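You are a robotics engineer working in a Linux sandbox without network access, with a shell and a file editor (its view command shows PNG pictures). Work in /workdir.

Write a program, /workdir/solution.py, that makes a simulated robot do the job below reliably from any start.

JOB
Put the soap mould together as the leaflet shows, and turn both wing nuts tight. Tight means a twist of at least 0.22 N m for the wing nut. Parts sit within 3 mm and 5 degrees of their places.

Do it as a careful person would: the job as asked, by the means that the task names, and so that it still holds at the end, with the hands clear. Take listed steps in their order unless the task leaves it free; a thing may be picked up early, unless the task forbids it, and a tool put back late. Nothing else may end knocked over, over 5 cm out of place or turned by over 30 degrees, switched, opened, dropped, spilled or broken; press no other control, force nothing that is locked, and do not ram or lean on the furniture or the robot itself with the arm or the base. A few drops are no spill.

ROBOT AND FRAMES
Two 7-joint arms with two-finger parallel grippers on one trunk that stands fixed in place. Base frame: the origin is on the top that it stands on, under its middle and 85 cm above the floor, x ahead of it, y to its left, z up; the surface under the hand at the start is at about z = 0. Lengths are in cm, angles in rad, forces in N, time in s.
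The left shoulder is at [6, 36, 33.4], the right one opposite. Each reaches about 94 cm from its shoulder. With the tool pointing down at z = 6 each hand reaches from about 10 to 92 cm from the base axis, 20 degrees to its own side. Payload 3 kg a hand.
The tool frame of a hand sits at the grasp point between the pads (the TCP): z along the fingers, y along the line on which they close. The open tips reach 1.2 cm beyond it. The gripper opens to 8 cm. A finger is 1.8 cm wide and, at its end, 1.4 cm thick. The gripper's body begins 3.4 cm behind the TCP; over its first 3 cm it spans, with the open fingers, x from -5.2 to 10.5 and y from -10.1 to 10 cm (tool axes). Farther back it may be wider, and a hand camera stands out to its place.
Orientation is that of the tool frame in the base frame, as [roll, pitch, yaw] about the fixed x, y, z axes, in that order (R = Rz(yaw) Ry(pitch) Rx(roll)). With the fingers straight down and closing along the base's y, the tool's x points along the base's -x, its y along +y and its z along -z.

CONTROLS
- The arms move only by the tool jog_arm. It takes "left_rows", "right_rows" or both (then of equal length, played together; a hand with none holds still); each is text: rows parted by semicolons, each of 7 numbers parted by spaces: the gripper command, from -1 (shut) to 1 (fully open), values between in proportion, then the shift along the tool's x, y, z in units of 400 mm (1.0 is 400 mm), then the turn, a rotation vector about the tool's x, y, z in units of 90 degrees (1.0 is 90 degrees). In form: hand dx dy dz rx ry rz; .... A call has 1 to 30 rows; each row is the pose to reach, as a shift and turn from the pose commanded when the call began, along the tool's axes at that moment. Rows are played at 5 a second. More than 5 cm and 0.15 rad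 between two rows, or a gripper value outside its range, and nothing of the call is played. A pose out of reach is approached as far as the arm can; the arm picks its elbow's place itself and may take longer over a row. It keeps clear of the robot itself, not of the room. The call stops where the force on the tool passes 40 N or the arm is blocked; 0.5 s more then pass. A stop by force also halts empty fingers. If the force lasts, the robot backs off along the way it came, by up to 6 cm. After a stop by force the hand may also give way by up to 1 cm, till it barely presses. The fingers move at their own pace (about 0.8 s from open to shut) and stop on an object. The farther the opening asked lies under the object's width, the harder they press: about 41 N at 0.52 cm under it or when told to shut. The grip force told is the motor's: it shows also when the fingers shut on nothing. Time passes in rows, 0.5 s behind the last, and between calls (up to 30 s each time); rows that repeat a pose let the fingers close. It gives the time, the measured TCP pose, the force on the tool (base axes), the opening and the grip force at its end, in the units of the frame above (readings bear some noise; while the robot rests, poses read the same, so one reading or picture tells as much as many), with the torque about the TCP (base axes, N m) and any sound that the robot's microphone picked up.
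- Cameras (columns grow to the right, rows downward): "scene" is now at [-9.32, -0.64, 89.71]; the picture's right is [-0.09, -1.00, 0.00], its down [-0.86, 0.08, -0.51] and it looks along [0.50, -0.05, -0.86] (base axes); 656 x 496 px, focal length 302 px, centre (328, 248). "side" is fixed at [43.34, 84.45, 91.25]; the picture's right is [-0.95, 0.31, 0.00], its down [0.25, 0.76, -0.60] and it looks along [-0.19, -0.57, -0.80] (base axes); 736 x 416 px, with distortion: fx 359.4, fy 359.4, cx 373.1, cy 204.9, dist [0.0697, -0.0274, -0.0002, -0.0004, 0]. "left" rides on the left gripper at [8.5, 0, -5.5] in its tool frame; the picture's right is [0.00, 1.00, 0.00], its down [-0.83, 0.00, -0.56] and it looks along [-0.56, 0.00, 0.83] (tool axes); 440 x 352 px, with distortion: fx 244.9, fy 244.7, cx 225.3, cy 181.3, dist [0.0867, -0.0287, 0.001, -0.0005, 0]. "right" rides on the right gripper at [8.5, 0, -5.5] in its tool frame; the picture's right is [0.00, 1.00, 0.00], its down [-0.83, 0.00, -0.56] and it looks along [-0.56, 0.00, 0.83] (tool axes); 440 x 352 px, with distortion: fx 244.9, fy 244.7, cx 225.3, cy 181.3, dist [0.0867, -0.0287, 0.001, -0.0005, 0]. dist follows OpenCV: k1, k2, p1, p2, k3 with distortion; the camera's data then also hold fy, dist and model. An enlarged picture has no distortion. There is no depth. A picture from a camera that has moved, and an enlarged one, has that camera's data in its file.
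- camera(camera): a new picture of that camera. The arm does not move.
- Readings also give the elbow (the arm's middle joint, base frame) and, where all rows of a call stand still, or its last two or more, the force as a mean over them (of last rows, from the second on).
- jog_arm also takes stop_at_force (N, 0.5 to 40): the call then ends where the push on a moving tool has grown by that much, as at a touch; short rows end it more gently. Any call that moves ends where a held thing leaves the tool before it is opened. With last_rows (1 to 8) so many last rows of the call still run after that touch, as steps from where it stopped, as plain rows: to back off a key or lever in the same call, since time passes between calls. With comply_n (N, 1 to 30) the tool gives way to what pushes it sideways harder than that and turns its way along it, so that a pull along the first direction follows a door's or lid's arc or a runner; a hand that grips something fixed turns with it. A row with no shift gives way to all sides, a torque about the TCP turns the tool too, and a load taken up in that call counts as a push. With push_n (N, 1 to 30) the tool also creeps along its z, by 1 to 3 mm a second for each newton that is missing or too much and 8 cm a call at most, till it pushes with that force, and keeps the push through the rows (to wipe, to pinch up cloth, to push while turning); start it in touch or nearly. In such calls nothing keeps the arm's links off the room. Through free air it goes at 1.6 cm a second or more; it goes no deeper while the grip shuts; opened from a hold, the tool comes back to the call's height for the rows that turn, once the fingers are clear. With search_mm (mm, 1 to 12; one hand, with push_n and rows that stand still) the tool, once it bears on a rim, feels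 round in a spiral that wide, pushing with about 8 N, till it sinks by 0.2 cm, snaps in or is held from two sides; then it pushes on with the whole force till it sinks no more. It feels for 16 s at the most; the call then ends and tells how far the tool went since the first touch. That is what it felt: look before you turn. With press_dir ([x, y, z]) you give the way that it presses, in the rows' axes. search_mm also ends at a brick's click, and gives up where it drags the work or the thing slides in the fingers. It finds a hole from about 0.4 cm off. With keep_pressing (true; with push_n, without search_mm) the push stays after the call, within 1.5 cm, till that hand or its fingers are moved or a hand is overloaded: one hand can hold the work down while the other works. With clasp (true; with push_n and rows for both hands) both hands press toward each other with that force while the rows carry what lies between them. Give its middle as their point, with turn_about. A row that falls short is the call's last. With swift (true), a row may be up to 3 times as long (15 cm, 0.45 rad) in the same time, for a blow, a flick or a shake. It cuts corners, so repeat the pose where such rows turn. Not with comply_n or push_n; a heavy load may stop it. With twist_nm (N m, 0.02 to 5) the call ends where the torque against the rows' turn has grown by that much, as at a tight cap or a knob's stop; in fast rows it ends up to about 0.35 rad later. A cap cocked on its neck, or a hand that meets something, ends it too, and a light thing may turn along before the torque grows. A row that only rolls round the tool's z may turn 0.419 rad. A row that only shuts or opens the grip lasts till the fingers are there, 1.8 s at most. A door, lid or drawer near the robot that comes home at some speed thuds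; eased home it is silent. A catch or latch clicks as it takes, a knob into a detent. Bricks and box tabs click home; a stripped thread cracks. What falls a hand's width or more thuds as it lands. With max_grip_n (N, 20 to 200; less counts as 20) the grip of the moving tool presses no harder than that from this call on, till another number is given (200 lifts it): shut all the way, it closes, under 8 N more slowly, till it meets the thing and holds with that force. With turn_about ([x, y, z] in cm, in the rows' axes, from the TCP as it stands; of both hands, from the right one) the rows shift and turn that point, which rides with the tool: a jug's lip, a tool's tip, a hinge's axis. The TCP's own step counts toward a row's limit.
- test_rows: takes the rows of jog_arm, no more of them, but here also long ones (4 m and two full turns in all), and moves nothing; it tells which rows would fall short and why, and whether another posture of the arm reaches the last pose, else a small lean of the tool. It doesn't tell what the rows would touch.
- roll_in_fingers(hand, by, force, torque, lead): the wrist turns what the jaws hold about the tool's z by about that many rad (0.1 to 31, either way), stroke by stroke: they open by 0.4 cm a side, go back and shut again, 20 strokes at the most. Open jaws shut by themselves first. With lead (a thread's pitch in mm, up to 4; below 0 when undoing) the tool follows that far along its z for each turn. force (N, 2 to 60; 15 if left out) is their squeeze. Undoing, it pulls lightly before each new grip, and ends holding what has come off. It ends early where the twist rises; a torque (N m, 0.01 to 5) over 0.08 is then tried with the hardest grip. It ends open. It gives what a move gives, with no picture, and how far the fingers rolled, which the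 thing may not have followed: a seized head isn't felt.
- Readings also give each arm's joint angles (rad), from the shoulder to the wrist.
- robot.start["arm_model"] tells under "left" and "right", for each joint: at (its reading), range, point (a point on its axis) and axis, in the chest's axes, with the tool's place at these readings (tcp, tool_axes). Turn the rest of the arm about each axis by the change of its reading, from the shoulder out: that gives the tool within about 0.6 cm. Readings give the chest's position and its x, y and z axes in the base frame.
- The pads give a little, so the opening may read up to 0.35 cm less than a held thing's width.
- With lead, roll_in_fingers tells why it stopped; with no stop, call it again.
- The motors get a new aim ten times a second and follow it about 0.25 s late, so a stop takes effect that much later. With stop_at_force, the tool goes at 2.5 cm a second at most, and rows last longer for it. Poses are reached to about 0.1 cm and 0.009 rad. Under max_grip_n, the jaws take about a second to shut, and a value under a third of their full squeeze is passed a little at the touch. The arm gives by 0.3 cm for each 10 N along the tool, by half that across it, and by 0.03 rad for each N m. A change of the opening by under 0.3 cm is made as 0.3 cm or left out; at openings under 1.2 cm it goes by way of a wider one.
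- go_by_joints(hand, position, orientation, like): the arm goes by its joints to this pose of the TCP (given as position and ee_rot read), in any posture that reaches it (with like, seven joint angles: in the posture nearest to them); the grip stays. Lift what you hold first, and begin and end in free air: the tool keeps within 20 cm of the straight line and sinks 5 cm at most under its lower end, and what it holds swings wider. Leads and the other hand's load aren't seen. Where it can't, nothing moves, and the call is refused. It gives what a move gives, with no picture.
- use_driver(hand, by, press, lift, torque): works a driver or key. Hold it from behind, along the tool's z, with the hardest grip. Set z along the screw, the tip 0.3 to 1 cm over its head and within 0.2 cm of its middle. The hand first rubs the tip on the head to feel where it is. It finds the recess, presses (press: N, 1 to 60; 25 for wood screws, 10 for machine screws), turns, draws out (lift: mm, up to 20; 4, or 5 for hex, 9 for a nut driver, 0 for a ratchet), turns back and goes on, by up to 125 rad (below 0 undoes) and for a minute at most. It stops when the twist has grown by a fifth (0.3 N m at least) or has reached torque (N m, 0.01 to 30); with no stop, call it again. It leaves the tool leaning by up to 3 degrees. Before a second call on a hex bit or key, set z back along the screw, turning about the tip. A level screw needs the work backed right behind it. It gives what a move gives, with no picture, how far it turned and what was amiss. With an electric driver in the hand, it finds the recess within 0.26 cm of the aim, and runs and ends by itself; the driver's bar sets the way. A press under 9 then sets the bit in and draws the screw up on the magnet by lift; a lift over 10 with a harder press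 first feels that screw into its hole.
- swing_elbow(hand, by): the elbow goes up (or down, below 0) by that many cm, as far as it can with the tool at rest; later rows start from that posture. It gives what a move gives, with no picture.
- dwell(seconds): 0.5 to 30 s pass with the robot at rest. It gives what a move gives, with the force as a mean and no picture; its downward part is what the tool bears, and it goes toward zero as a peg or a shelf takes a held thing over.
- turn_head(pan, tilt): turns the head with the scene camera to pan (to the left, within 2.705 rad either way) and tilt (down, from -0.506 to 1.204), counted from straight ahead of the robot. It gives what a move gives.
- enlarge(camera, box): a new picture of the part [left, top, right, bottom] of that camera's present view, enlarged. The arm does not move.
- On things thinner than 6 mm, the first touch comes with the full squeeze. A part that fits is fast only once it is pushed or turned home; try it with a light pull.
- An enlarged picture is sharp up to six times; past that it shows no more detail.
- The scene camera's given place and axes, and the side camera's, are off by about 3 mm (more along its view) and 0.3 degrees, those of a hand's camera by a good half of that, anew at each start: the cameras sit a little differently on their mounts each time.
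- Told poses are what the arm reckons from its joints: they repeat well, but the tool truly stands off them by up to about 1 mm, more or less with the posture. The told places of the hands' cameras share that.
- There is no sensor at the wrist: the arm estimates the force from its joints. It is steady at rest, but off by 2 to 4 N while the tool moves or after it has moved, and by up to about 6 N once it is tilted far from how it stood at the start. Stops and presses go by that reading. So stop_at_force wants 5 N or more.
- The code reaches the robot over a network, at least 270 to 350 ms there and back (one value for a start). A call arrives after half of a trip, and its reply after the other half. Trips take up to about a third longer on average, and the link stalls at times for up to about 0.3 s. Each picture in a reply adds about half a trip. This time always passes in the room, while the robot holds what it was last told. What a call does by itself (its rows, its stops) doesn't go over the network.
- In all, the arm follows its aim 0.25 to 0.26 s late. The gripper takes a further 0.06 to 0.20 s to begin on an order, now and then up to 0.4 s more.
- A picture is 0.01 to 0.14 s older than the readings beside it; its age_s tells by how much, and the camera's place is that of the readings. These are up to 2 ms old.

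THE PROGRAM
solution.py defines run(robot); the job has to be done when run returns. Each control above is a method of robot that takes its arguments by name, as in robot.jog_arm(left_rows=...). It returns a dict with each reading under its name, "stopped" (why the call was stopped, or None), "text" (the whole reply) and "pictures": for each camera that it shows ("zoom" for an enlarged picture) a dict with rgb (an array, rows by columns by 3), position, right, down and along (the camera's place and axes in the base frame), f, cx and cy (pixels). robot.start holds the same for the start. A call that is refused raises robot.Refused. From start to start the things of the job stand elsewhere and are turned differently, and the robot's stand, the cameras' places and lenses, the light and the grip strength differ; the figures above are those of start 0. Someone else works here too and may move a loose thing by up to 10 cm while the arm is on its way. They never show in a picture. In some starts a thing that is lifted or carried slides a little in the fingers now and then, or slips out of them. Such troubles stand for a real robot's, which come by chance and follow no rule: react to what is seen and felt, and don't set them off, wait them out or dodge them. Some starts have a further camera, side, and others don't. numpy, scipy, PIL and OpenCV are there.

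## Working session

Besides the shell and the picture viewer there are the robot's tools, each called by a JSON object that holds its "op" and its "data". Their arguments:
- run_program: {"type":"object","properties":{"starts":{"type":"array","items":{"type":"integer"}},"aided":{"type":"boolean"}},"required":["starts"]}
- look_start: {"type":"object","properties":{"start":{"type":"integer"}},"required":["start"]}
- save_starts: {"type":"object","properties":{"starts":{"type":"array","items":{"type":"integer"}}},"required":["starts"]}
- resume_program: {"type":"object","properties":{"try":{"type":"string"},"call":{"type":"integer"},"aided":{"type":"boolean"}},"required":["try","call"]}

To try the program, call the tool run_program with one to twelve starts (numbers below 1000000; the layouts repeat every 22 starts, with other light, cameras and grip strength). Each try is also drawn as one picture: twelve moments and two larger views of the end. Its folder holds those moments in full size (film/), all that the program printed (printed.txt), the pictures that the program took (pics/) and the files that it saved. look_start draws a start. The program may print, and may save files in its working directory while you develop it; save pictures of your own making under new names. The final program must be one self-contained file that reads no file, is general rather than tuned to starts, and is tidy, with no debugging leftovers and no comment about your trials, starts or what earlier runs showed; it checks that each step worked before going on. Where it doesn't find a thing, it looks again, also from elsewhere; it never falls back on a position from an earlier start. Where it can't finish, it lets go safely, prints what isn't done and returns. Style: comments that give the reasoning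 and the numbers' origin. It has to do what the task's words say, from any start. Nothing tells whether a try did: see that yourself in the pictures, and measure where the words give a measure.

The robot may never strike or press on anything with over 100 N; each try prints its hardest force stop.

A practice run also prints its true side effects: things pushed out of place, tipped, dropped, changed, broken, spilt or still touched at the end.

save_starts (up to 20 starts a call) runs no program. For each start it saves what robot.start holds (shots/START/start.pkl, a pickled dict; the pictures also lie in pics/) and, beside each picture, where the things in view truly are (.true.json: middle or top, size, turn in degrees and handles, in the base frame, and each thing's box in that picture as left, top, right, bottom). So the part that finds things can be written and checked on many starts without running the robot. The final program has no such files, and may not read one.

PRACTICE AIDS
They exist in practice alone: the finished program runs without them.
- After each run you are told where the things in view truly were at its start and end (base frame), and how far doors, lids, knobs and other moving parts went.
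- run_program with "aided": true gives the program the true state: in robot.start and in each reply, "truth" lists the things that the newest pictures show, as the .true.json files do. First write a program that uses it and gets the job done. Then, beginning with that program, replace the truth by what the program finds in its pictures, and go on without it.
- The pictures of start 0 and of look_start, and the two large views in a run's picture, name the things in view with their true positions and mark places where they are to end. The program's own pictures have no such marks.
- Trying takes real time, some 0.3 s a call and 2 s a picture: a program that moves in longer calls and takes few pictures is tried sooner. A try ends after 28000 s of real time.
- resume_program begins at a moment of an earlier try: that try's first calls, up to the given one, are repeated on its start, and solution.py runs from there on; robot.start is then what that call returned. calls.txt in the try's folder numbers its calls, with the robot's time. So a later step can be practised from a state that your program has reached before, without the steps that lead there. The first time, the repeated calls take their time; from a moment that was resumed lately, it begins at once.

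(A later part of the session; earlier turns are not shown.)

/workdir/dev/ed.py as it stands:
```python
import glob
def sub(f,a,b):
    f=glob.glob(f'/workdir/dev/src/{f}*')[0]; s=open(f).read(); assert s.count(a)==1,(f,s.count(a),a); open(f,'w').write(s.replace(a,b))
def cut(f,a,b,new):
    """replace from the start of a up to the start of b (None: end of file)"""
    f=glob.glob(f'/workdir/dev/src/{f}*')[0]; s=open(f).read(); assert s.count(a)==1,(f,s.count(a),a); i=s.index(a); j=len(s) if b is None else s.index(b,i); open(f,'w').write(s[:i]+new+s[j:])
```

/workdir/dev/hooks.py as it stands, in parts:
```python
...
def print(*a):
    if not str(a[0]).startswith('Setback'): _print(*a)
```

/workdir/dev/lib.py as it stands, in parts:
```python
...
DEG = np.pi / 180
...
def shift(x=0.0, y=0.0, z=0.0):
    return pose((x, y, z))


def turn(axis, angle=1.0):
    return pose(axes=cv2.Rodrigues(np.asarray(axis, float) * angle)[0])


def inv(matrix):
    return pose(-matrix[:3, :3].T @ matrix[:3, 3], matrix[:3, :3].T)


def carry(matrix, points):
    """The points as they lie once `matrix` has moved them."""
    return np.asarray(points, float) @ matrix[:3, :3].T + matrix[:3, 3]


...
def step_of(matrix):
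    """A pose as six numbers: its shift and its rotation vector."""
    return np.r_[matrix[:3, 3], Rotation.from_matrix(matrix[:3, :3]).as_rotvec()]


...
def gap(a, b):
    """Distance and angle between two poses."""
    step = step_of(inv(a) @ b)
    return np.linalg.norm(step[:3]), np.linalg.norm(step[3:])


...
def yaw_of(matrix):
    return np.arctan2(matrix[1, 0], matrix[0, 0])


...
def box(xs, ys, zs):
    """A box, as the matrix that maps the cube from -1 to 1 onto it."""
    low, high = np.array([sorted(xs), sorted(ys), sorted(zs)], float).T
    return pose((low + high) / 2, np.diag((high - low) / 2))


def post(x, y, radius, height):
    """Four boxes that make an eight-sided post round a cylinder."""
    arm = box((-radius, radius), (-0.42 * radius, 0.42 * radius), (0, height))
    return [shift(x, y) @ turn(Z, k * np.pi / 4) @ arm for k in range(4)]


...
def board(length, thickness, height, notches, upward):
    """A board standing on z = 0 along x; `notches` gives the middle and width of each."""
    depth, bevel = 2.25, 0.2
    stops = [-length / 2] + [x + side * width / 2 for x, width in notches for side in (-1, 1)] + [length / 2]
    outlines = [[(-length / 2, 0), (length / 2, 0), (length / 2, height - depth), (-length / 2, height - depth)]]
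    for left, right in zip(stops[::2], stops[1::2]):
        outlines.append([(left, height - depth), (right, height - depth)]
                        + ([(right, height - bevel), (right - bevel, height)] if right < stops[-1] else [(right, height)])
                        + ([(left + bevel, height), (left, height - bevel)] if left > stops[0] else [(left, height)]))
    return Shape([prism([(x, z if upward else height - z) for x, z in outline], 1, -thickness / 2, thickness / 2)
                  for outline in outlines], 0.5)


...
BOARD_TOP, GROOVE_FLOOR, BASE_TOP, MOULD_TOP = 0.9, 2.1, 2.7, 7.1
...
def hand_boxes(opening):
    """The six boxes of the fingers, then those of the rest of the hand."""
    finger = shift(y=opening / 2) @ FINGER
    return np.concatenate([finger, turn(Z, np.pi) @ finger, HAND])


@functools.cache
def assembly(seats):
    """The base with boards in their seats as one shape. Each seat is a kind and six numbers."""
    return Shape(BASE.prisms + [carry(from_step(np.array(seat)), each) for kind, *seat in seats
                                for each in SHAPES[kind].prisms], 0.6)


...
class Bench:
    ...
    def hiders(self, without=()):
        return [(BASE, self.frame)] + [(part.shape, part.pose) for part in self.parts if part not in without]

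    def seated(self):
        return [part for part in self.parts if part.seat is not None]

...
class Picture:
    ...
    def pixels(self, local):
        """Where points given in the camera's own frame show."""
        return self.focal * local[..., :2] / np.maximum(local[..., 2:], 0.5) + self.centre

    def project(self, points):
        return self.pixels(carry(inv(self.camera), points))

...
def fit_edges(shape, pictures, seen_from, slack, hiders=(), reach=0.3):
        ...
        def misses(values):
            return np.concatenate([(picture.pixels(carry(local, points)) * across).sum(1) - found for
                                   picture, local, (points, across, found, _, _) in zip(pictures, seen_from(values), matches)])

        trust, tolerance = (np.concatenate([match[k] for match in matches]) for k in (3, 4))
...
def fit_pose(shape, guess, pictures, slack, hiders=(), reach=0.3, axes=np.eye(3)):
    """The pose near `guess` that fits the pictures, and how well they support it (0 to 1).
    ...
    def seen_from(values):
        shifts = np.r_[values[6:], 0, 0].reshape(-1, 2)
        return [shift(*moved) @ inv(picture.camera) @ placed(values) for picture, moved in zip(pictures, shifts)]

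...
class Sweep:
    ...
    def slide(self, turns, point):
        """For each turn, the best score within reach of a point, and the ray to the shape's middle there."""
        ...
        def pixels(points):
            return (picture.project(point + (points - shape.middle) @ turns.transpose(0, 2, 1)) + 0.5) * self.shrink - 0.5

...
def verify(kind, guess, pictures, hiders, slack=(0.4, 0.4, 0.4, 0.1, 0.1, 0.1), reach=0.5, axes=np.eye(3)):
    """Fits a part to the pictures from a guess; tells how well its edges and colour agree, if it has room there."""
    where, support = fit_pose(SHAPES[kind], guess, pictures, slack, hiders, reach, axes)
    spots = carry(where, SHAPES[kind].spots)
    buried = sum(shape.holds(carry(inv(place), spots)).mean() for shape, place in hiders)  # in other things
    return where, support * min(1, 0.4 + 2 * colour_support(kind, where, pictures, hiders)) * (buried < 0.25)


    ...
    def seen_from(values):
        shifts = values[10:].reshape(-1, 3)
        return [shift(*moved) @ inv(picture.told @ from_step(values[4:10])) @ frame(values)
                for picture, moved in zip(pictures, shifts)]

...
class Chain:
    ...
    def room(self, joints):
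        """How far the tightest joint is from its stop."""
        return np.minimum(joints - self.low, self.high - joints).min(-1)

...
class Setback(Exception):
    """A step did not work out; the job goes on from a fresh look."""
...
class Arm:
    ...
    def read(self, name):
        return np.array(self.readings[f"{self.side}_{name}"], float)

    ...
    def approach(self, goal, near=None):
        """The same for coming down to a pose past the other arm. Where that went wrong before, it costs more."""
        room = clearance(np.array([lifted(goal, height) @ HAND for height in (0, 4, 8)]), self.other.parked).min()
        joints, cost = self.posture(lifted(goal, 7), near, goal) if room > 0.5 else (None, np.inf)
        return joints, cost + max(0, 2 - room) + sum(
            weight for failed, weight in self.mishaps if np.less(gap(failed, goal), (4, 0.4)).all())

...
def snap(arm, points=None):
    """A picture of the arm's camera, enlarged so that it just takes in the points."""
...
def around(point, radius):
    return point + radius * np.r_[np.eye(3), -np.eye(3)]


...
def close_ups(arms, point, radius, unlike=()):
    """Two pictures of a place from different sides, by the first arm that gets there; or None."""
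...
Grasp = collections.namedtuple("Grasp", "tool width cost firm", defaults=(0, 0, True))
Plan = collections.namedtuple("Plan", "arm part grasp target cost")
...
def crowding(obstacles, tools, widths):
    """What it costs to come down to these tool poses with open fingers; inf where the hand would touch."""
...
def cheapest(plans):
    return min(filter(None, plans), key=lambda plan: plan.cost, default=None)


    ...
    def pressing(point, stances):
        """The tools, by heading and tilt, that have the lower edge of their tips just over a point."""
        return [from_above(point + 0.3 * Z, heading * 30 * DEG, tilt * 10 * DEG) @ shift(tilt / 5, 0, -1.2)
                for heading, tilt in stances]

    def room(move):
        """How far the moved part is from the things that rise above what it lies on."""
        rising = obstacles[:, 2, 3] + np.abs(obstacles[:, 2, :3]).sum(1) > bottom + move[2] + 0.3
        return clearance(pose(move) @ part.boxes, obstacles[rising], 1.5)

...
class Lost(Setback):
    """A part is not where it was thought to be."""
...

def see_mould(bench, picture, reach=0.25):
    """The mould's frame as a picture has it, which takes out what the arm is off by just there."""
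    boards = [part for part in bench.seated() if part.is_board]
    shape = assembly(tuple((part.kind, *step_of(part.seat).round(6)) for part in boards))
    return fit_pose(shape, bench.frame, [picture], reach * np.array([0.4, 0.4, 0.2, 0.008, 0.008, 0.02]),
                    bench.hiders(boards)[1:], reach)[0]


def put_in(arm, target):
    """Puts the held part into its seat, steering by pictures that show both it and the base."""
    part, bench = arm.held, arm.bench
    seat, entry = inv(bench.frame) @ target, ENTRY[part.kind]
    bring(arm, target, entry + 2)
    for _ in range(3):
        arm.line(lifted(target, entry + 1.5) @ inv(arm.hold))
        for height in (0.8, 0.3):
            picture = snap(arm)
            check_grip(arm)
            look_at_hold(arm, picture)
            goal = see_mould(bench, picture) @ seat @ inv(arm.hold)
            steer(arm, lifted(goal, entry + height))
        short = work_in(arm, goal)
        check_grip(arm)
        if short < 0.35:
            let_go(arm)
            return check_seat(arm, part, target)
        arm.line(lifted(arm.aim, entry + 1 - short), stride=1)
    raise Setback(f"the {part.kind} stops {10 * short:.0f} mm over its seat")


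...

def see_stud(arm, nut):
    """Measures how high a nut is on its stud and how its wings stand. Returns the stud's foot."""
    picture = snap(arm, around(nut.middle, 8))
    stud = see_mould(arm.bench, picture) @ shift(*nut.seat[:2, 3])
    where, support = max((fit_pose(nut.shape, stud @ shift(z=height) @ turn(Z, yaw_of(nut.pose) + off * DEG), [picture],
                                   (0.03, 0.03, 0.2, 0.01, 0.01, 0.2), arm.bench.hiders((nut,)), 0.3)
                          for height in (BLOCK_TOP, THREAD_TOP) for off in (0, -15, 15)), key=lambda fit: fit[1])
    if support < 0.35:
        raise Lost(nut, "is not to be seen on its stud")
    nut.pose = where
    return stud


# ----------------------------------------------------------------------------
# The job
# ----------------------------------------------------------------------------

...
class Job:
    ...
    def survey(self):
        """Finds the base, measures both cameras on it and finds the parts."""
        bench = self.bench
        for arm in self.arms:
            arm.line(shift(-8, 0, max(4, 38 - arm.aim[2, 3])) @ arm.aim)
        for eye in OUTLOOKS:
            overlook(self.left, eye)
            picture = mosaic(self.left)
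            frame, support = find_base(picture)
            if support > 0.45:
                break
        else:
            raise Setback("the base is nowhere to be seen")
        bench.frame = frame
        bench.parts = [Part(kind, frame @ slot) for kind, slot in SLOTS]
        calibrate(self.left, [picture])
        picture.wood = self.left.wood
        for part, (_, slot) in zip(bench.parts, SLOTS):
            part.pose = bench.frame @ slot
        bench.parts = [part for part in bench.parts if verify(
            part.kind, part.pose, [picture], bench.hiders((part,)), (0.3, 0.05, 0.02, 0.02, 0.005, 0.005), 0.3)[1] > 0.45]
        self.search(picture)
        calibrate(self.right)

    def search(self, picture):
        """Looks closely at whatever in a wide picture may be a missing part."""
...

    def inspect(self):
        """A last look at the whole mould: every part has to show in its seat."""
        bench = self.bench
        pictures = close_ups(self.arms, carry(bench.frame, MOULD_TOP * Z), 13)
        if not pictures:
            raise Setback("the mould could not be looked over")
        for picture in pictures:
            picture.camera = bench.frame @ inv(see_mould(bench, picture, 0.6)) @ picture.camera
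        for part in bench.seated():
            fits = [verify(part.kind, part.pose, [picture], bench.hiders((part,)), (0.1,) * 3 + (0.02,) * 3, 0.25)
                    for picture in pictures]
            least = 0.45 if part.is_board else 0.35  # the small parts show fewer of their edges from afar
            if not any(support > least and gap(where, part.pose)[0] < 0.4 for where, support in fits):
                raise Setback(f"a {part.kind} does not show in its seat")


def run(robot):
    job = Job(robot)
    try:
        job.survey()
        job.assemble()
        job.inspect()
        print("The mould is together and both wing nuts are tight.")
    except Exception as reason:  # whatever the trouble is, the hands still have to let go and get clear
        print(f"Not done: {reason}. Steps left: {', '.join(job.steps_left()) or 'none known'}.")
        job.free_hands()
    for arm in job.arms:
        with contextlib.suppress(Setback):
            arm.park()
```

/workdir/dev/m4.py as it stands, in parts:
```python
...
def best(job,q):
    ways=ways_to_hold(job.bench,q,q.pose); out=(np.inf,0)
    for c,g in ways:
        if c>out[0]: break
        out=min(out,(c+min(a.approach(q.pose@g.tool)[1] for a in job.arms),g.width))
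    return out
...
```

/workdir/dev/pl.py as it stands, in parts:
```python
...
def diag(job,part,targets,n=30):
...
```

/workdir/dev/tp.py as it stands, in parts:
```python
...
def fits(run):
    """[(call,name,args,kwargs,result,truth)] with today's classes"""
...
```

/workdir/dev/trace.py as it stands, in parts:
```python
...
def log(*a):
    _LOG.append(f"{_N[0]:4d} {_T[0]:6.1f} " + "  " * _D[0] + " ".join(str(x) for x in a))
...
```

```bash
cd /workdir && python - <<'E'
import glob,re,numpy as np
for f in sorted(glob.glob('/workdir/runs/03[3-6]*/log.txt')):
    rows=[];side='?'
    for l in open(f):
        m=re.search(r'\. (?:jog|go_) (\w) ',l)
        if m: side=m.group(1)
        m=re.search(r'fit_pose -> MOULD ([\d.]+) \[(.*?)\] r\[(.*?)\]',l)
        if m: rows.append((side=='l',float(m.group(1)),*map(float,m.group(2).split()),float(m.group(3).split()[2])))
    r=np.array(rows)
    if len(r)<10: continue
    k=len(r)//4
    print(f.split('/')[3],len(r),'minsup %.2f'%r[:,1].min(),'max %.2f'%np.linalg.norm(r[:,2:4],axis=1).max(),' quarters',' '.join(str(r[i*k:(i+1)*k,2:4].mean(0).round(2)) for i in range(4)),'yawmax',np.abs(r[:,5]).max())
E
```

```text
033_start22 43 minsup 0.48 max 31.97  quarters [3.11 0.28] [-0.11  0.06] [-0.12 -0.01] [-0.08  0.07] yawmax 0.3
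033_start23 43 minsup 0.50 max 36.67  quarters [ 3.63 -0.15] [-0.14 -0.13] [-0.12 -0.12] [-0.16 -0.13] yawmax 0.4
033_start24 43 minsup 0.57 max 37.44  quarters [3.65 0.77] [0.1 0. ] [ 0.05 -0.04] [ 0.07 -0.03] yawmax 0.7
033_start26 43 minsup 0.58 max 31.80  quarters [3.18 0.36] [-0.06  0.04] [-0.05 -0.04] [-0.04  0.02] yawmax 0.5
033_start34 43 minsup 0.59 max 31.68  quarters [ 3.2 -0.2] [0.05 0.07] [ 0.03 -0.01] [0.06 0.07] yawmax 0.2
033_start36 43 minsup 0.39 max 36.71  quarters [ 3.69 -0.22] [ 0.12 -0.14] [ 0.1  -0.16] [ 0.13 -0.11] yawmax 0.4
033_start37 43 minsup 0.51 max 31.89  quarters [3.17 0.34] [ 0.03 -0.01] [ 0.06 -0.05] [ 0.1  -0.04] yawmax 0.5
033_start38 36 minsup 0.57 max 32.16  quarters [3.58 0.34] [ 0.09 -0.01] [ 0.09 -0.03] [ 0.07 -0.05] yawmax 0.3
033_start41 43 minsup 0.34 max 36.68  quarters [ 3.67 -0.2 ] [ 0.06 -0.21] [ 0.06 -0.17] [ 0.06 -0.14] yawmax 0.8
033_start42 43 minsup 0.46 max 32.88  quarters [3.13 0.85] [-0.08 -0.01] [-0.14  0.02] [-0.13  0.01] yawmax 0.6
033_start43 43 minsup 0.32 max 31.62  quarters [ 3.23 -0.2 ] [ 0.03 -0.21] [-0.01 -0.13] [-0.08 -0.14] yawmax 0.5
034_start44 43 minsup 0.51 max 31.66  quarters [3.12 0.31] [-0.13 -0.03] [-0.13 -0.03] [-0.1  -0.01] yawmax 0.6
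034_start45 43 minsup 0.40 max 36.77  quarters [ 3.67 -0.17] [ 0.03 -0.18] [ 0.08 -0.21] [ 0.04 -0.12] yawmax 0.5
034_start49 43 minsup 0.45 max 36.58  quarters [ 3.65 -0.14] [-0.16 -0.08] [-0.11 -0.1 ] [-0.13 -0.08] yawmax 0.4
034_start50 43 minsup 0.61 max 37.81  quarters [3.7 0.8] [0.06 0.04] [0.14 0.03] [0.11 0.04] yawmax 0.2
034_start51 43 minsup 0.58 max 36.87  quarters [ 3.7  -0.19] [-0.09 -0.04] [-0.08 -0.02] [-0.15 -0.02] yawmax 0.4
034_start53 43 minsup 0.56 max 36.71  quarters [ 3.67 -0.18] [ 0.11 -0.08] [ 0.1  -0.05] [0.19 0.02] yawmax 0.4
034_start55 43 minsup 0.37 max 36.90  quarters [3.7  0.35] [ 0.09 -0.12] [ 0.   -0.09] [-0.05 -0.13] yawmax 0.7
034_start60 43 minsup 0.49 max 31.86  quarters [3.18 0.31] [-0.12 -0.07] [-0.1  -0.11] [-0.16 -0.15] yawmax 0.3
034_start61 43 minsup 0.57 max 36.98  quarters [ 3.71 -0.17] [-0.08  0.01] [-0.03 -0.02] [-0.05  0.06] yawmax 0.6
034_start64 43 minsup 0.50 max 32.85  quarters [3.15 0.82] [ 0.04 -0.01] [ 0.06 -0.04] [ 0.07 -0.04] yawmax 0.2
034_start82 43 minsup 0.53 max 32.05  quarters [3.16 0.34] [ 0.06 -0.06] [-0.   -0.02] [ 0.05 -0.06] yawmax 0.3
036_start104 43 minsup 0.52 max 31.77  quarters [3.16 0.38] [-0.11  0.09] [-0.11  0.03] [-0.15  0.06] yawmax 0.3
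036_start83 43 minsup 0.62 max 36.86  quarters [ 3.69 -0.22] [ 0.08 -0.15] [ 0.09 -0.12] [ 0.11 -0.1 ] yawmax 0.7
036_start84 43 minsup 0.62 max 36.80  quarters [3.62 0.32] [ 0.   -0.08] [-0.03 -0.02] [-0.07  0.08] yawmax 0.4
036_start85 43 minsup 0.57 max 36.77  quarters [ 3.65 -0.2 ] [ 0.06 -0.11] [ 0.06 -0.05] [ 0.1  -0.11] yawmax 0.4
036_start86 43 minsup 0.49 max 32.75  quarters [3.13 0.82] [-0.04 -0.04] [-0.04  0.01] [-0.01 -0.02] yawmax 0.4
036_start87 43 minsup 0.49 max 31.31  quarters [ 3.12 -0.21] [ 0.05 -0.12] [ 0.05 -0.07] [0.08 0.01] yawmax 0.3
036_start90 43 minsup 0.57 max 37.76  quarters [3.67 0.84] [-0.03  0.  ] [-0.09 -0.03] [-0.15 -0.02] yawmax 0.4
036_start91 43 minsup 0.29 max 36.62  quarters [3.58 0.34] [-0.14 -0.13] [-0.17 -0.16] [-0.22 -0.09] yawmax 0.3
```

```bash
cd /workdir && cat > /tmp/h.py <<'E'
from tp import *
for run in sys.argv[1:]:
    F=[f for f in fits(run) if f.name=='fit_pose' and isinstance(f.f[2][0],dict) and isinstance(f.f[2][0].get('SHAPE'),tuple)]
    print('==',run,len(F))
    for f in F:
        shape,guess,pics,slack,hid,reach=f.a
        if reach>.3: continue
        w,s=fit_pose(shape,guess,pics,slack,hid,reach)
        w2,s2=fit_pose(shape,guess,pics,2*np.array(slack),hid,2*reach)
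        w3,s3=fit_pose(shape,w,pics,slack,hid,reach)
        d=lambda w:(inv(guess)@w)[:3,3].round(2)
        if max(gap(w,w2)[0],gap(w,w3)[0])>.06 or s<.45: print(f.n,len(f.f[2][0]['SHAPE']),f'{s:.2f}',d(w),f'| wide {s2:.2f}',d(w2),f'| again {s3:.2f}',d(w3))
E
dev/par /tmp/h.py "036_start91 034_start55 033_start41 036_start83" "033_start43 033_start36 034_start45 036_start86"
```

```text
== 036_start91 42
175 5 0.55 [-0.17 -0.15 -0.02] | wide 0.68 [-0.23 -0.17  0.01] | again 0.68 [-0.24 -0.18  0.01]
196 6 0.46 [-0.17 -0.17 -0.03] | wide 0.51 [-0.11 -0.19 -0.05] | again 0.67 [-0.21 -0.23  0.01]
212 7 0.56 [-0.19 -0.13 -0.05] | wide 0.74 [-0.25 -0.14 -0.02] | again 0.74 [-0.25 -0.14 -0.03]
217 7 0.49 [ 0.04 -0.14 -0.08] | wide 0.66 [-0.21 -0.13 -0.08] | again 0.49 [ 0.04 -0.14 -0.1 ]
238 8 0.44 [-0.2  -0.14  0.03] | wide 0.45 [-0.21 -0.17  0.06] | again 0.44 [-0.2  -0.18  0.07]
342 8 0.30 [-0.14 -0.05 -0.05] | wide 0.67 [-0.22 -0.25  0.03] | again 0.66 [-0.22 -0.25  0.01]
344 8 0.35 [-0.17 -0.08 -0.03] | wide 0.66 [-0.23 -0.28  0.03] | again 0.66 [-0.22 -0.28  0.02]
== 034_start55 42
79 1 0.74 [0.04 0.04 0.06] | wide 0.71 [ 0.01 -0.12  0.11] | again 0.72 [0.04 0.03 0.07]
193 6 0.37 [ 0.02 -0.03  0.03] | wide 0.68 [ 0.08 -0.25 -0.01] | again 0.45 [ 0.04 -0.19  0.01]
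== 033_start41 42
171 5 0.68 [ 0.04 -0.22  0.03] | wide 0.72 [ 0.12 -0.24 -0.  ] | again 0.71 [ 0.1  -0.24  0.01]
192 6 0.34 [ 0.03  0.08 -0.01] | wide 0.62 [ 0.05 -0.28 -0.01] | again 0.35 [ 0.03  0.08 -0.01]
311 8 0.41 [ 0.08 -0.08 -0.  ] | wide 0.44 [ 0.08 -0.15 -0.  ] | again 0.42 [ 0.08 -0.11 -0.  ]
313 8 0.42 [ 0.04 -0.05  0.  ] | wide 0.65 [ 0.01 -0.29  0.05] | again 0.43 [ 0.03 -0.09  0.01]
318 8 0.41 [ 0.03 -0.1   0.01] | wide 0.75 [-0.02 -0.28  0.09] | again 0.74 [ 0.01 -0.29  0.05]
== 036_start83 42
== 033_start43 42
141 3 0.43 [-0.01 -0.23  0.02] | wide 0.62 [ 0.06 -0.29  0.09] | again 0.60 [ 0.07 -0.3   0.09]
148 3 0.47 [ 0.07 -0.25  0.06] | wide 0.59 [ 0.15 -0.26  0.14] | again 0.59 [ 0.14 -0.27  0.13]
235 6 0.51 [ 0.03 -0.11  0.01] | wide 0.70 [ 0.03 -0.29  0.07] | again 0.70 [ 0.03 -0.29  0.06]
237 6 0.50 [ 0.05 -0.16  0.01] | wide 0.68 [ 0.04 -0.31  0.07] | again 0.68 [ 0.04 -0.31  0.06]
427 8 0.32 [ 0.01 -0.03  0.02] | wide 0.71 [-0.04 -0.23  0.06] | again 0.70 [-0.02 -0.25  0.06]
== 033_start36 42
261 8 0.63 [ 0.11 -0.11  0.02] | wide 0.65 [ 0.12 -0.07  0.1 ] | again 0.63 [ 0.11 -0.1   0.04]
306 8 0.65 [ 0.11 -0.15  0.08] | wide 0.69 [ 0.06 -0.1   0.12] | again 0.67 [ 0.1  -0.14  0.1 ]
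380 8 0.40 [ 0.17 -0.06  0.  ] | wide 0.67 [ 0.23 -0.19  0.09] | again 0.68 [ 0.2  -0.21  0.06]
== 034_start45 42
179 5 0.61 [-0.03 -0.15  0.09] | wide 0.70 [ 0.1  -0.22 -0.  ] | again 0.69 [ 0.07 -0.23  0.02]
193 6 0.49 [ 0.08 -0.12  0.  ] | wide 0.68 [ 0.09 -0.26  0.08] | again 0.68 [ 0.09 -0.26  0.06]
240 8 0.42 [ 0.12 -0.12 -0.  ] | wide 0.62 [ 0.13 -0.26  0.09] | again 0.62 [ 0.13 -0.27  0.04]
303 8 0.40 [ 0.07 -0.05  0.03] | wide 0.69 [ 0.05 -0.27  0.07] | again 0.41 [ 0.08 -0.08  0.04]
305 8 0.41 [ 0.09 -0.05  0.03] | wide 0.67 [ 0.08 -0.27  0.04] | again 0.66 [ 0.08 -0.26  0.04]
== 036_start86 42
90 1 0.61 [-0.01  0.02  0.04] | wide 0.62 [-0.01 -0.02  0.1 ] | again 0.61 [-0.01  0.    0.06]
```

```bash
cd /workdir && cat > /tmp/h.py <<'E'
from tp import *
rows=[]
for run in sys.argv[1:]:
    F=[f for f in fits(run) if f.name=='fit_pose' and isinstance(f.f[2][0],dict) and isinstance(f.f[2][0].get('SHAPE'),tuple)]
    R=[]
    for f in F:
        shape,guess,pics,slack,hid,reach=f.a
        fit=lambda g,r: fit_pose(shape,g,pics,r*np.array([0.4, 0.4, 0.2, 0.008, 0.008, 0.02]),hid,r)
        o={r:fit(guess,r) for r in (.25,.4,.5,.6)}; best=lambda *x:max(x,key=lambda f:f[1])
        A=best(o[.25],o[.5]); B=best(o[.25],o[.4],o[.6]); C=best(A,fit(A[0],.25)); 
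        R.append([[s,*(inv(guess)@w)[:3,3]] for w,s in (o[.25],A,B,C)])
    R=np.array(R); med=np.median(R[:,3,1:3],0)
    print(run,'mean',R[:,:,0].mean(0).round(3),'min',R[:,:,0].min(0).round(2),'maxdev',np.linalg.norm(R[:,:,1:3]-med,axis=2).max(0).round(2),flush=True)
E
dev/par /tmp/h.py "036_start91 034_start55 033_start41 036_start83 034_start49 034_start60" "033_start43 033_start36 034_start45 036_start86 036_start87 033_start42"
```

```text
036_start91 mean [0.6  0.64 0.64 0.64] min [0.3  0.45 0.46 0.46] maxdev [0.25 0.22 0.22 0.22]
034_start55 mean [0.7  0.71 0.72 0.71] min [0.37 0.55 0.57 0.56] maxdev [0.19 0.2  0.2  0.2 ]
033_start41 mean [0.66 0.69 0.7  0.7 ] min [0.34 0.44 0.59 0.59] maxdev [0.28 0.27 0.26 0.27]
036_start83 mean [0.71 0.72 0.72 0.72] min [0.62 0.64 0.64 0.64] maxdev [0.19 0.2  0.2  0.2 ]
034_start49 mean [0.68 0.72 0.72 0.72] min [0.45 0.45 0.47 0.46] maxdev [0.35 0.35 0.25 0.37]
034_start60 mean [0.62 0.63 0.64 0.63] min [0.49 0.49 0.52 0.49] maxdev [0.19 0.2  0.2  0.2 ]
033_start43 mean [0.65 0.68 0.68 0.68] min [0.32 0.56 0.56 0.56] maxdev [0.25 0.25 0.25 0.25]
033_start36 mean [0.66 0.68 0.68 0.68] min [0.4  0.58 0.58 0.58] maxdev [0.2 0.2 0.2 0.2]
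034_start45 mean [0.67 0.7  0.7  0.7 ] min [0.4  0.61 0.61 0.61] maxdev [0.27 0.28 0.29 0.29]
036_start86 mean [0.67 0.67 0.67 0.67] min [0.5  0.51 0.52 0.51] maxdev [0.11 0.11 0.11 0.11]
036_start87 mean [0.65 0.66 0.67 0.66] min [0.49 0.49 0.49 0.5 ] maxdev [0.25 0.25 0.24 0.25]
033_start42 mean [0.67 0.67 0.67 0.67] min [0.46 0.48 0.5  0.49] maxdev [0.18 0.18 0.18 0.18]
```

```bash
cd /workdir && cat > /tmp/edit.py <<'E'
from ed import *
cut('70','def see_mould(','def put_in','''def see_mould(bench, picture):
    """The mould's frame as a picture has it, which takes out the 1 to 3 mm that arm and camera are off by just there."""
    boards = [part for part in bench.seated() if part.is_board]
    shape = assembly(tuple((part.kind, *step_of(part.seat).round(6)) for part in boards))
    # The boards' edges lie only 4 mm apart, so a single fit may take one for its neighbour.
    fits = [fit_pose(shape, bench.frame, [picture], reach * np.array([0.4, 0.4, 0.2, 0.008, 0.008, 0.02]),
                     bench.hiders(boards)[1:], reach) for reach in (0.25, 0.4, 0.6)]
    return max(fits, key=lambda fit: fit[1])[0]


''')
cut('70','def see_stud(',None,'''def see_stud(arm, nut):
    """Measures how high a nut is on its stud and how its wings stand. Returns the stud's foot, as the arm has it."""
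    bench, picture = arm.bench, snap(arm, around(nut.middle, 8))
    frame = see_mould(bench, picture)
    stud = frame @ shift(*nut.seat[:2, 3])
    fits = [fit_pose(nut.shape, stud @ shift(z=height) @ turn(Z, yaw_of(nut.pose) + off * DEG), [picture],
                     (0.03, 0.03, 0.2, 0.01, 0.01, 0.2), bench.hiders((nut,)), 0.3)
            for height in (BLOCK_TOP, THREAD_TOP) for off in (0, -15, 15)]
    where, support = max(fits, key=lambda fit: fit[1])
    if support < 0.35:
        raise Lost(nut, "is not to be seen on its stud")
    nut.pose = bench.frame @ inv(frame) @ where
    return stud


''')
sub('80','see_mould(bench, picture, 0.6)','see_mould(bench, picture)')
E
PYTHONPATH=dev python /tmp/edit.py; cat dev/src/*.py > dev/lib.py; awk 'length>120 {print FILENAME": "FNR": "length": "$0}' dev/src/*.py | cut -c1-190
```

```text
dev/src/20_shapes.py: 145: 122:                         + ([(right, height - bevel), (right - bevel, height)] if right < stops[-1] else [(right, height)])
dev/src/25_bench.py: 18: 126:     box((-4.8, 7.5), (-47, -35.6), (0, 17.1)), box((-3.1, 5.7), (-47, -36.6), (0, 21.7)),   # flaker, its crank and its drawer
dev/src/30_vision.py: 119: 127:                                    picture, local, (points, across, found, _, _) in zip(pictures, seen_from(values), matches)])
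dev/src/30_vision.py: 126: 128:             values = values - np.linalg.solve(weighted @ slopes.T + np.diag(slack ** -2), weighted @ miss + values / slack ** 2)
dev/src/35_search.py: 51: 121:         layers = [cv2.GaussianBlur(cv2.dilate(slope / (slope + 0.08), np.ones((3, 3))), (0, 0), 0.8) for slope in slopes]
dev/src/35_search.py: 65: 122:             return (picture.project(point + (points - shape.middle) @ turns.transpose(0, 2, 1)) + 0.5) * self.shrink - 0.5
dev/src/35_search.py: 70: 123:             return sum(self.windows[index].astype(np.uint16) for index in zip(layers.T, rows, columns)) / (255 * len(rows))
dev/src/35_search.py: 150: 125:     scores, rays = map(np.array, zip(*[Sweep(picture, kind, point, 2.5, bench).slide(turns, point) for picture in pictures]))
dev/src/40_chain.py: 54: 126:         """Boxes round the shoulder (two), the upper arm, the elbow, the forearm and the bow in which that holds the wrist."""
dev/src/50_arm.py: 35: 121:         self.column = np.array([box((x - 17, x), (y - 10, y + 10), (0, 10)), *post(x, y, 9.3, 10), *post(x, y, 8.3, 42)])
dev/src/50_arm.py: 186: 125:             return [Stop(moved, found)] * bool(arrived and np.abs(found - like).max() < 1.2 and self.chain.room(found) > 0.1)
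dev/src/50_arm.py: 217: 129:                     (first.tool + share * (last.tool - first.tool))[:3, 3], first.joints + share * (last.joints - first.joints))]
dev/src/55_eyes.py: 30: 125:     whole = {"rgb": np.zeros((*2 * size[::-1], 3), np.uint8), "f": 2 * lens["f"], "cx": 2 * lens["cx"], "cy": 2 * lens["cy"]}
dev/src/55_eyes.py: 57: 127:         options.append((3 * max(0, 40 * DEG - parted) + 0.2 * abs(aside) + tilt ** 2 + 0.1 * gap(tool, arm.aim)[1], tool, eye))
dev/src/60_plans.py: 29: 122:             tool = tool_pose(point, side * closing, carry(turn(closing, tilt * DEG), straight)) @ shift(-aside, 0, -ahead)
dev/src/60_plans.py: 34: 125:         add((0, 0, 1.8), X, -Z, 4.1, all_round, pads=list(itertools.product((0, -0.35, 0.35, -0.7, 0.7), (0.15, 0.45, 0.7))))
dev/src/60_plans.py: 42: 136:         add((0, 0, 1.8), X, Z, 4.1, range(-50, 51, 10), 1, [(0, 1.1), (0.45, 1.1), (-0.45, 1.1), (0.75, 1.1), (-0.75, 1.1)], firm=False)
dev/src/60_plans.py: 131: 135:                     best = cheapest([best, Plan(arm, part, grasp, where, cost + strain + arm.approach(where @ grasp.tool, joints)[1])])
dev/src/60_plans.py: 221: 130:     return [(onward[k, yaw, m], pose(spots[k]) @ turn(Z, yaw * 30 * DEG) @ lies[m]) for k, yaw, m in np.argwhere(onward < np.inf)]
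dev/src/60_plans.py: 225: 122:     """Straight into the seat. With a board the hand stays within 35 degrees of upright, so its camera sees the way in."""
dev/src/60_plans.py: 250: 134:         targets = [(cost, where) for cost, where in targets if all(np.greater(gap(where, each), (3, 0.4)).any() for each in unwanted)]
dev/src/60_plans.py: 310: 126:         crowded = np.max([crowding(obstacles, pressing(top + share * move, [start[2] for start in starts]), [0] * len(starts))
dev/src/60_plans.py: 337: 124:     """Two plans for a board or a block: one arm takes it and holds it out, the other takes it on into the seat. Or None."""
dev/src/70_hands.py: 76: 132:     where, support = fit_pose(part.shape, part.pose, [picture], (0.2, 0.2, 0.02, 0.01, 0.01, 0.05), arm.bench.hiders((part,)), 0.35)
dev/src/70_hands.py: 183: 121:     """The mould's frame as a picture has it, which takes out the 1 to 3 mm that arm and camera are off by just there."""
dev/src/70_hands.py: 215: 122:     """Whether a part is as near its place as the job asks: 3 mm and 5 degrees. A nut may have gone on down its thread."""
dev/src/80_job.py: 58: 122:             part.kind, part.pose, [picture], bench.hiders((part,)), (0.3, 0.05, 0.02, 0.02, 0.005, 0.005), 0.3)[1] > 0.45]
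dev/src/80_job.py: 78: 124:         pictures = close_ups([arm for arm in self.arms if arm.wood is not None], part.middle, part.shape.size / 2, edgewise)
```

```bash
cd /workdir && cp dev/lib.py /tmp/lib_before.py && cat > /tmp/edit.py <<'E'
from ed import *
# --- reflow only
sub('20','''        outlines.append([(left, height - depth), (right, height - depth)]
                        + ([(right, height - bevel), (right - bevel, height)] if right < stops[-1] else [(right, height)])
                        + ([(left + bevel, height), (left, height - bevel)] if left > stops[0] else [(left, height)]))
''','''        outlines.append(
            [(left, height - depth), (right, height - depth)]
            + ([(right, height - bevel), (right - bevel, height)] if right < stops[-1] else [(right, height)])
            + ([(left + bevel, height), (left, height - bevel)] if left > stops[0] else [(left, height)]))
''')
sub('25','''(0, 21.7)),   # flaker, its crank and its drawer
    box((-12.5, -4), (-45, -39.4), (0, 16)), box((-7, -4), (-45, -37.5), (0, 5.5)),
''','''(0, 21.7)),  # flaker
    box((-12.5, -4), (-45, -39.4), (0, 16)), box((-7, -4), (-45, -37.5), (0, 5.5)),  # its crank and its drawer
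''')
sub('30','''            return np.concatenate([(picture.pixels(carry(local, points)) * across).sum(1) - found for
                                   picture, local, (points, across, found, _, _) in zip(pictures, seen_from(values), matches)])
''','''            return np.concatenate([
                (picture.pixels(carry(local, points)) * across).sum(1) - found
                for picture, local, (points, across, found, _, _) in zip(pictures, seen_from(values), matches)])
''')
sub('30','''np.diag(slack ** -2), weighted @ miss + values / slack ** 2)''','''np.diag(slack ** -2),
                                              weighted @ miss + values / slack ** 2)''')
sub('35','''(0, 0), 0.8) for slope in slopes]''','''(0, 0), 0.8)
                  for slope in slopes]''')
sub('35','''            return (picture.project(point + (points - shape.middle) @ turns.transpose(0, 2, 1)) + 0.5) * self.shrink - 0.5
''','''            turned = point + (points - shape.middle) @ turns.transpose(0, 2, 1)
            return (picture.project(turned) + 0.5) * self.shrink - 0.5
''')
sub('35','''            return sum(self.windows[index].astype(np.uint16) for index in zip(layers.T, rows, columns)) / (255 * len(rows))
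''','''            total = sum(self.windows[index].astype(np.uint16) for index in zip(layers.T, rows, columns))
            return total / (255 * len(rows))
''')
sub('35','''2.5, bench).slide(turns, point) for picture in pictures]))''','''2.5, bench).slide(turns, point)
                                       for picture in pictures]))''')
sub('40','''"""Boxes round the shoulder (two), the upper arm, the elbow, the forearm and the bow in which that holds the wrist."""''',
 '''"""Boxes round the shoulder (two), the upper arm, the elbow, the forearm and the bow that holds the wrist."""''')
sub('50','''(0, 10)), *post(x, y, 9.3, 10), *post(x, y, 8.3, 42)])''','''(0, 10)),
                                *post(x, y, 9.3, 10), *post(x, y, 8.3, 42)])''')
sub('50','''            return [Stop(moved, found)] * bool(arrived and np.abs(found - like).max() < 1.2 and self.chain.room(found) > 0.1)
''','''            good = arrived and np.abs(found - like).max() < 1.2 and self.chain.room(found) > 0.1
            return [Stop(moved, found)] if good else []
''')
sub('50','''[:3, 3], first.joints + share * (last.joints - first.joints))]''','''[:3, 3],
                    first.joints + share * (last.joints - first.joints))]''')
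sub('55','''np.uint8), "f": 2 * lens["f"], "cx": 2 * lens["cx"], "cy": 2 * lens["cy"]}''','''np.uint8), **{name: 2 * lens[name] for name in ("f", "cx", "cy")}}''')
sub('55','''        options.append((3 * max(0, 40 * DEG - parted) + 0.2 * abs(aside) + tilt ** 2 + 0.1 * gap(tool, arm.aim)[1], tool, eye))
''','''        cost = 3 * max(0, 40 * DEG - parted) + 0.2 * abs(aside) + tilt ** 2 + 0.1 * gap(tool, arm.aim)[1]
        options.append((cost, tool, eye))
''')
sub('60','''straight)) @ shift(-aside, 0, -ahead)
            found.append(Grasp(tool, width''','''straight))
            found.append(Grasp(tool @ shift(-aside, 0, -ahead), width''')
sub('60','''all_round, pads=list(itertools.product((0, -0.35''','''all_round,
            pads=list(itertools.product((0, -0.35''')
sub('60','''range(-50, 51, 10), 1, [(0, 1.1), (0.45, 1.1)''','''range(-50, 51, 10), 1,
            [(0, 1.1), (0.45, 1.1)''')
sub('60','''                    best = cheapest([best, Plan(arm, part, grasp, where, cost + strain + arm.approach(where @ grasp.tool, joints)[1])])
''','''                    cost += strain + arm.approach(where @ grasp.tool, joints)[1]
                    best = cheapest([best, Plan(arm, part, grasp, where, cost)])
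''')
sub('60','''@ lies[m]) for k, yaw, m in np.argwhere''','''@ lies[m])
            for k, yaw, m in np.argwhere''')
sub('60','''"""Straight into the seat. With a board the hand stays within 35 degrees of upright, so its camera sees the way in."""''',
 '''"""Straight into the seat. With a board the hand leans by under 35 degrees, so its camera sees the way in."""''')
sub('60','''for cost, where in targets if all(np.greater''','''for cost, where in targets
                   if all(np.greater''')
sub('60','''        crowded = np.max([crowding(obstacles, pressing(top + share * move, [start[2] for start in starts]), [0] * len(starts))
                          for share in (0.3, 0.65, 1)], 0)
''','''        crowded = np.max([crowding(obstacles, pressing(top + share * move, [start[2] for start in starts]),
                                   [0] * len(starts)) for share in (0.3, 0.65, 1)], 0)
''')
sub('60','''"""Two plans for a board or a block: one arm takes it and holds it out, the other takes it on into the seat. Or None."""''',
 '''"""Two plans for a board or a block: one arm holds it out, the other takes it on into the seat. Or None."""''')
sub('70','''(0.2, 0.2, 0.02, 0.01, 0.01, 0.05), arm.bench.hiders((part,)), 0.35)''','''(0.2, 0.2, 0.02, 0.01, 0.01, 0.05),
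                              arm.bench.hiders((part,)), 0.35)''')
sub('70','''which takes out the 1 to 3 mm that arm and camera are off by just there."""''','''which takes out the 1 to 3 mm that arm and camera are off by there."""''')
sub('70','''"""Whether a part is as near its place as the job asks: 3 mm and 5 degrees. A nut may have gone on down its thread."""''',
 '''"""Whether a part is within the job's 3 mm and 5 degrees of its place. A nut may have gone on down its thread."""''')
sub('80','''        bench.parts = [part for part in bench.parts if verify(
            part.kind, part.pose, [picture], bench.hiders((part,)), (0.3, 0.05, 0.02, 0.02, 0.005, 0.005), 0.3)[1] > 0.45]
''','''        play = (0.3, 0.05, 0.02, 0.02, 0.005, 0.005)  # a board can slide along its slot and lean a little
        bench.parts = [part for part in bench.parts
                       if verify(part.kind, part.pose, [picture], bench.hiders((part,)), play, 0.3)[1] > 0.45]
''')
sub('80','''        pictures = close_ups([arm for arm in self.arms if arm.wood is not None], part.middle, part.shape.size / 2, edgewise)
''','''        calibrated = [arm for arm in self.arms if arm.wood is not None]
        pictures = close_ups(calibrated, part.middle, part.shape.size / 2, edgewise)
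''')
# --- inspection with a second look
cut('80','    def inspect(self):','def run(robot)','''    def inspect(self):
        """A last look at the whole mould, and a closer one where a part does not show clearly in its seat."""
        bench = self.bench

        def look(point, radius):
            pictures = close_ups(self.arms, point, radius) or []
            for picture in pictures:
                picture.camera = bench.frame @ inv(see_mould(bench, picture)) @ picture.camera
            return pictures

        def shows(part, pictures):
            fits = [verify(part.kind, part.pose, [picture], bench.hiders((part,)), (0.1,) * 3 + (0.02,) * 3, 0.25)
                    for picture in pictures]
            return any(support > 0.4 and gap(where, part.pose)[0] < 0.3 for where, support in fits)

        whole = look(carry(bench.frame, MOULD_TOP * Z), 13)
        for part in bench.seated():
            if not (shows(part, whole) or shows(part, look(part.middle, 7))):
                part.seat = None
                raise Setback(f"a {part.kind} does not show in its seat")


''')
E
PYTHONPATH=dev python /tmp/edit.py; cat dev/src/*.py > dev/lib.py; awk 'length>120 {print FILENAME": "FNR": "length": "$0}' dev/src/*.py | cut -c1-190; python -c "
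import ast,difflib
a,b=[ast.unparse(ast.parse(open(f).read())).split('\n') for f in ('/tmp/lib_before.py','/workdir/dev/lib.py')]
for l in difflib.unified_diff(a,b,n=0,lineterm=''):
    if not l.startswith('@@'): print(l[:170])
"
```

```text
--- 
+++ 
-            return (picture.project(point + (points - shape.middle) @ turns.transpose(0, 2, 1)) + 0.5) * self.shrink - 0.5
+            turned = point + (points - shape.middle) @ turns.transpose(0, 2, 1)
+            return (picture.project(turned) + 0.5) * self.shrink - 0.5
-            return sum((self.windows[index].astype(np.uint16) for index in zip(layers.T, rows, columns))) / (255 * len(rows))
+            total = sum((self.windows[index].astype(np.uint16) for index in zip(layers.T, rows, columns)))
+            return total / (255 * len(rows))
-        """Boxes round the shoulder (two), the upper arm, the elbow, the forearm and the bow in which that holds the wrist."""
+        """Boxes round the shoulder (two), the upper arm, the elbow, the forearm and the bow that holds the wrist."""
-            return [Stop(moved, found)] * bool(arrived and np.abs(found - like).max() < 1.2 and (self.chain.room(found) > 0.1))
+            good = arrived and np.abs(found - like).max() < 1.2 and (self.chain.room(found) > 0.1)
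+            return [Stop(moved, found)] if good else []
-    whole = {'rgb': np.zeros((*2 * size[::-1], 3), np.uint8), 'f': 2 * lens['f'], 'cx': 2 * lens['cx'], 'cy': 2 * lens['cy']}
+    whole = {'rgb': np.zeros((*2 * size[::-1], 3), np.uint8), **{name: 2 * lens[name] for name in ('f', 'cx', 'cy')}}
-        options.append((3 * max(0, 40 * DEG - parted) + 0.2 * abs(aside) + tilt ** 2 + 0.1 * gap(tool, arm.aim)[1], tool, eye))
+        cost = 3 * max(0, 40 * DEG - parted) + 0.2 * abs(aside) + tilt ** 2 + 0.1 * gap(tool, arm.aim)[1]
+        options.append((cost, tool, eye))
-            tool = tool_pose(point, side * closing, carry(turn(closing, tilt * DEG), straight)) @ shift(-aside, 0, -ahead)
-            found.append(Grasp(tool, width, cost + abs(aside) + ahead ** 2, firm))
+            tool = tool_pose(point, side * closing, carry(turn(closing, tilt * DEG), straight))
+            found.append(Grasp(tool @ shift(-aside, 0, -ahead), width, cost + abs(aside) + ahead ** 2, firm))
-                    best = cheapest([best, Plan(arm, part, grasp, where, cost + strain + arm.approach(where @ grasp.tool, joints)[1])])
+                    cost += strain + arm.approach(where @ grasp.tool, joints)[1]
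+                    best = cheapest([best, Plan(arm, part, grasp, where, cost)])
-    """Straight into the seat. With a board the hand stays within 35 degrees of upright, so its camera sees the way in."""
+    """Straight into the seat. With a board the hand leans by under 35 degrees, so its camera sees the way in."""
-    """Two plans for a board or a block: one arm takes it and holds it out, the other takes it on into the seat. Or None."""
+    """Two plans for a board or a block: one arm holds it out, the other takes it on into the seat. Or None."""
-    """The mould's frame as a picture has it, which takes out the 1 to 3 mm that arm and camera are off by just there."""
+    """The mould's frame as a picture has it, which takes out the 1 to 3 mm that arm and camera are off by there."""
-    """Whether a part is as near its place as the job asks: 3 mm and 5 degrees. A nut may have gone on down its thread."""
+    """Whether a part is within the job's 3 mm and 5 degrees of its place. A nut may have gone on down its thread."""
-        bench.parts = [part for part in bench.parts if verify(part.kind, part.pose, [picture], bench.hiders((part,)), (0.3, 0.05, 0.02, 0.02, 0.005, 0.005), 0.3)[1] > 0.
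+        play = (0.3, 0.05, 0.02, 0.02, 0.005, 0.005)
+        bench.parts = [part for part in bench.parts if verify(part.kind, part.pose, [picture], bench.hiders((part,)), play, 0.3)[1] > 0.45]
-        pictures = close_ups([arm for arm in self.arms if arm.wood is not None], part.middle, part.shape.size / 2, edgewise)
+        calibrated = [arm for arm in self.arms if arm.wood is not None]
+        pictures = close_ups(calibrated, part.middle, part.shape.size / 2, edgewise)
-        """A last look at the whole mould: every part has to show in its seat."""
+        """A last look at the whole mould, and a closer one where a part does not show clearly in its seat."""
-        pictures = close_ups(self.arms, carry(bench.frame, MOULD_TOP * Z), 13)
-        if not pictures:
-            raise Setback('the mould could not be looked over')
-        for picture in pictures:
-            picture.camera = bench.frame @ inv(see_mould(bench, picture)) @ picture.camera
+
+        def look(point, radius):
+            pictures = close_ups(self.arms, point, radius) or []
+            for picture in pictures:
+                picture.camera = bench.frame @ inv(see_mould(bench, picture)) @ picture.camera
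+            return pictures
+
+        def shows(part, pictures):
+            fits = [verify(part.kind, part.pose, [picture], bench.hiders((part,)), (0.1,) * 3 + (0.02,) * 3, 0.25) for picture in pictures]
+            return any((support > 0.4 and gap(where, part.pose)[0] < 0.3 for where, support in fits))
+        whole = look(carry(bench.frame, MOULD_TOP * Z), 13)
-            fits = [verify(part.kind, part.pose, [picture], bench.hiders((part,)), (0.1,) * 3 + (0.02,) * 3, 0.25) for picture in pictures]
-            least = 0.45 if part.is_board else 0.35
-            if not any((support > least and gap(where, part.pose)[0] < 0.4 for where, support in fits)):
+            if not (shows(part, whole) or shows(part, look(part.middle, 7))):
+                part.seat = None
```

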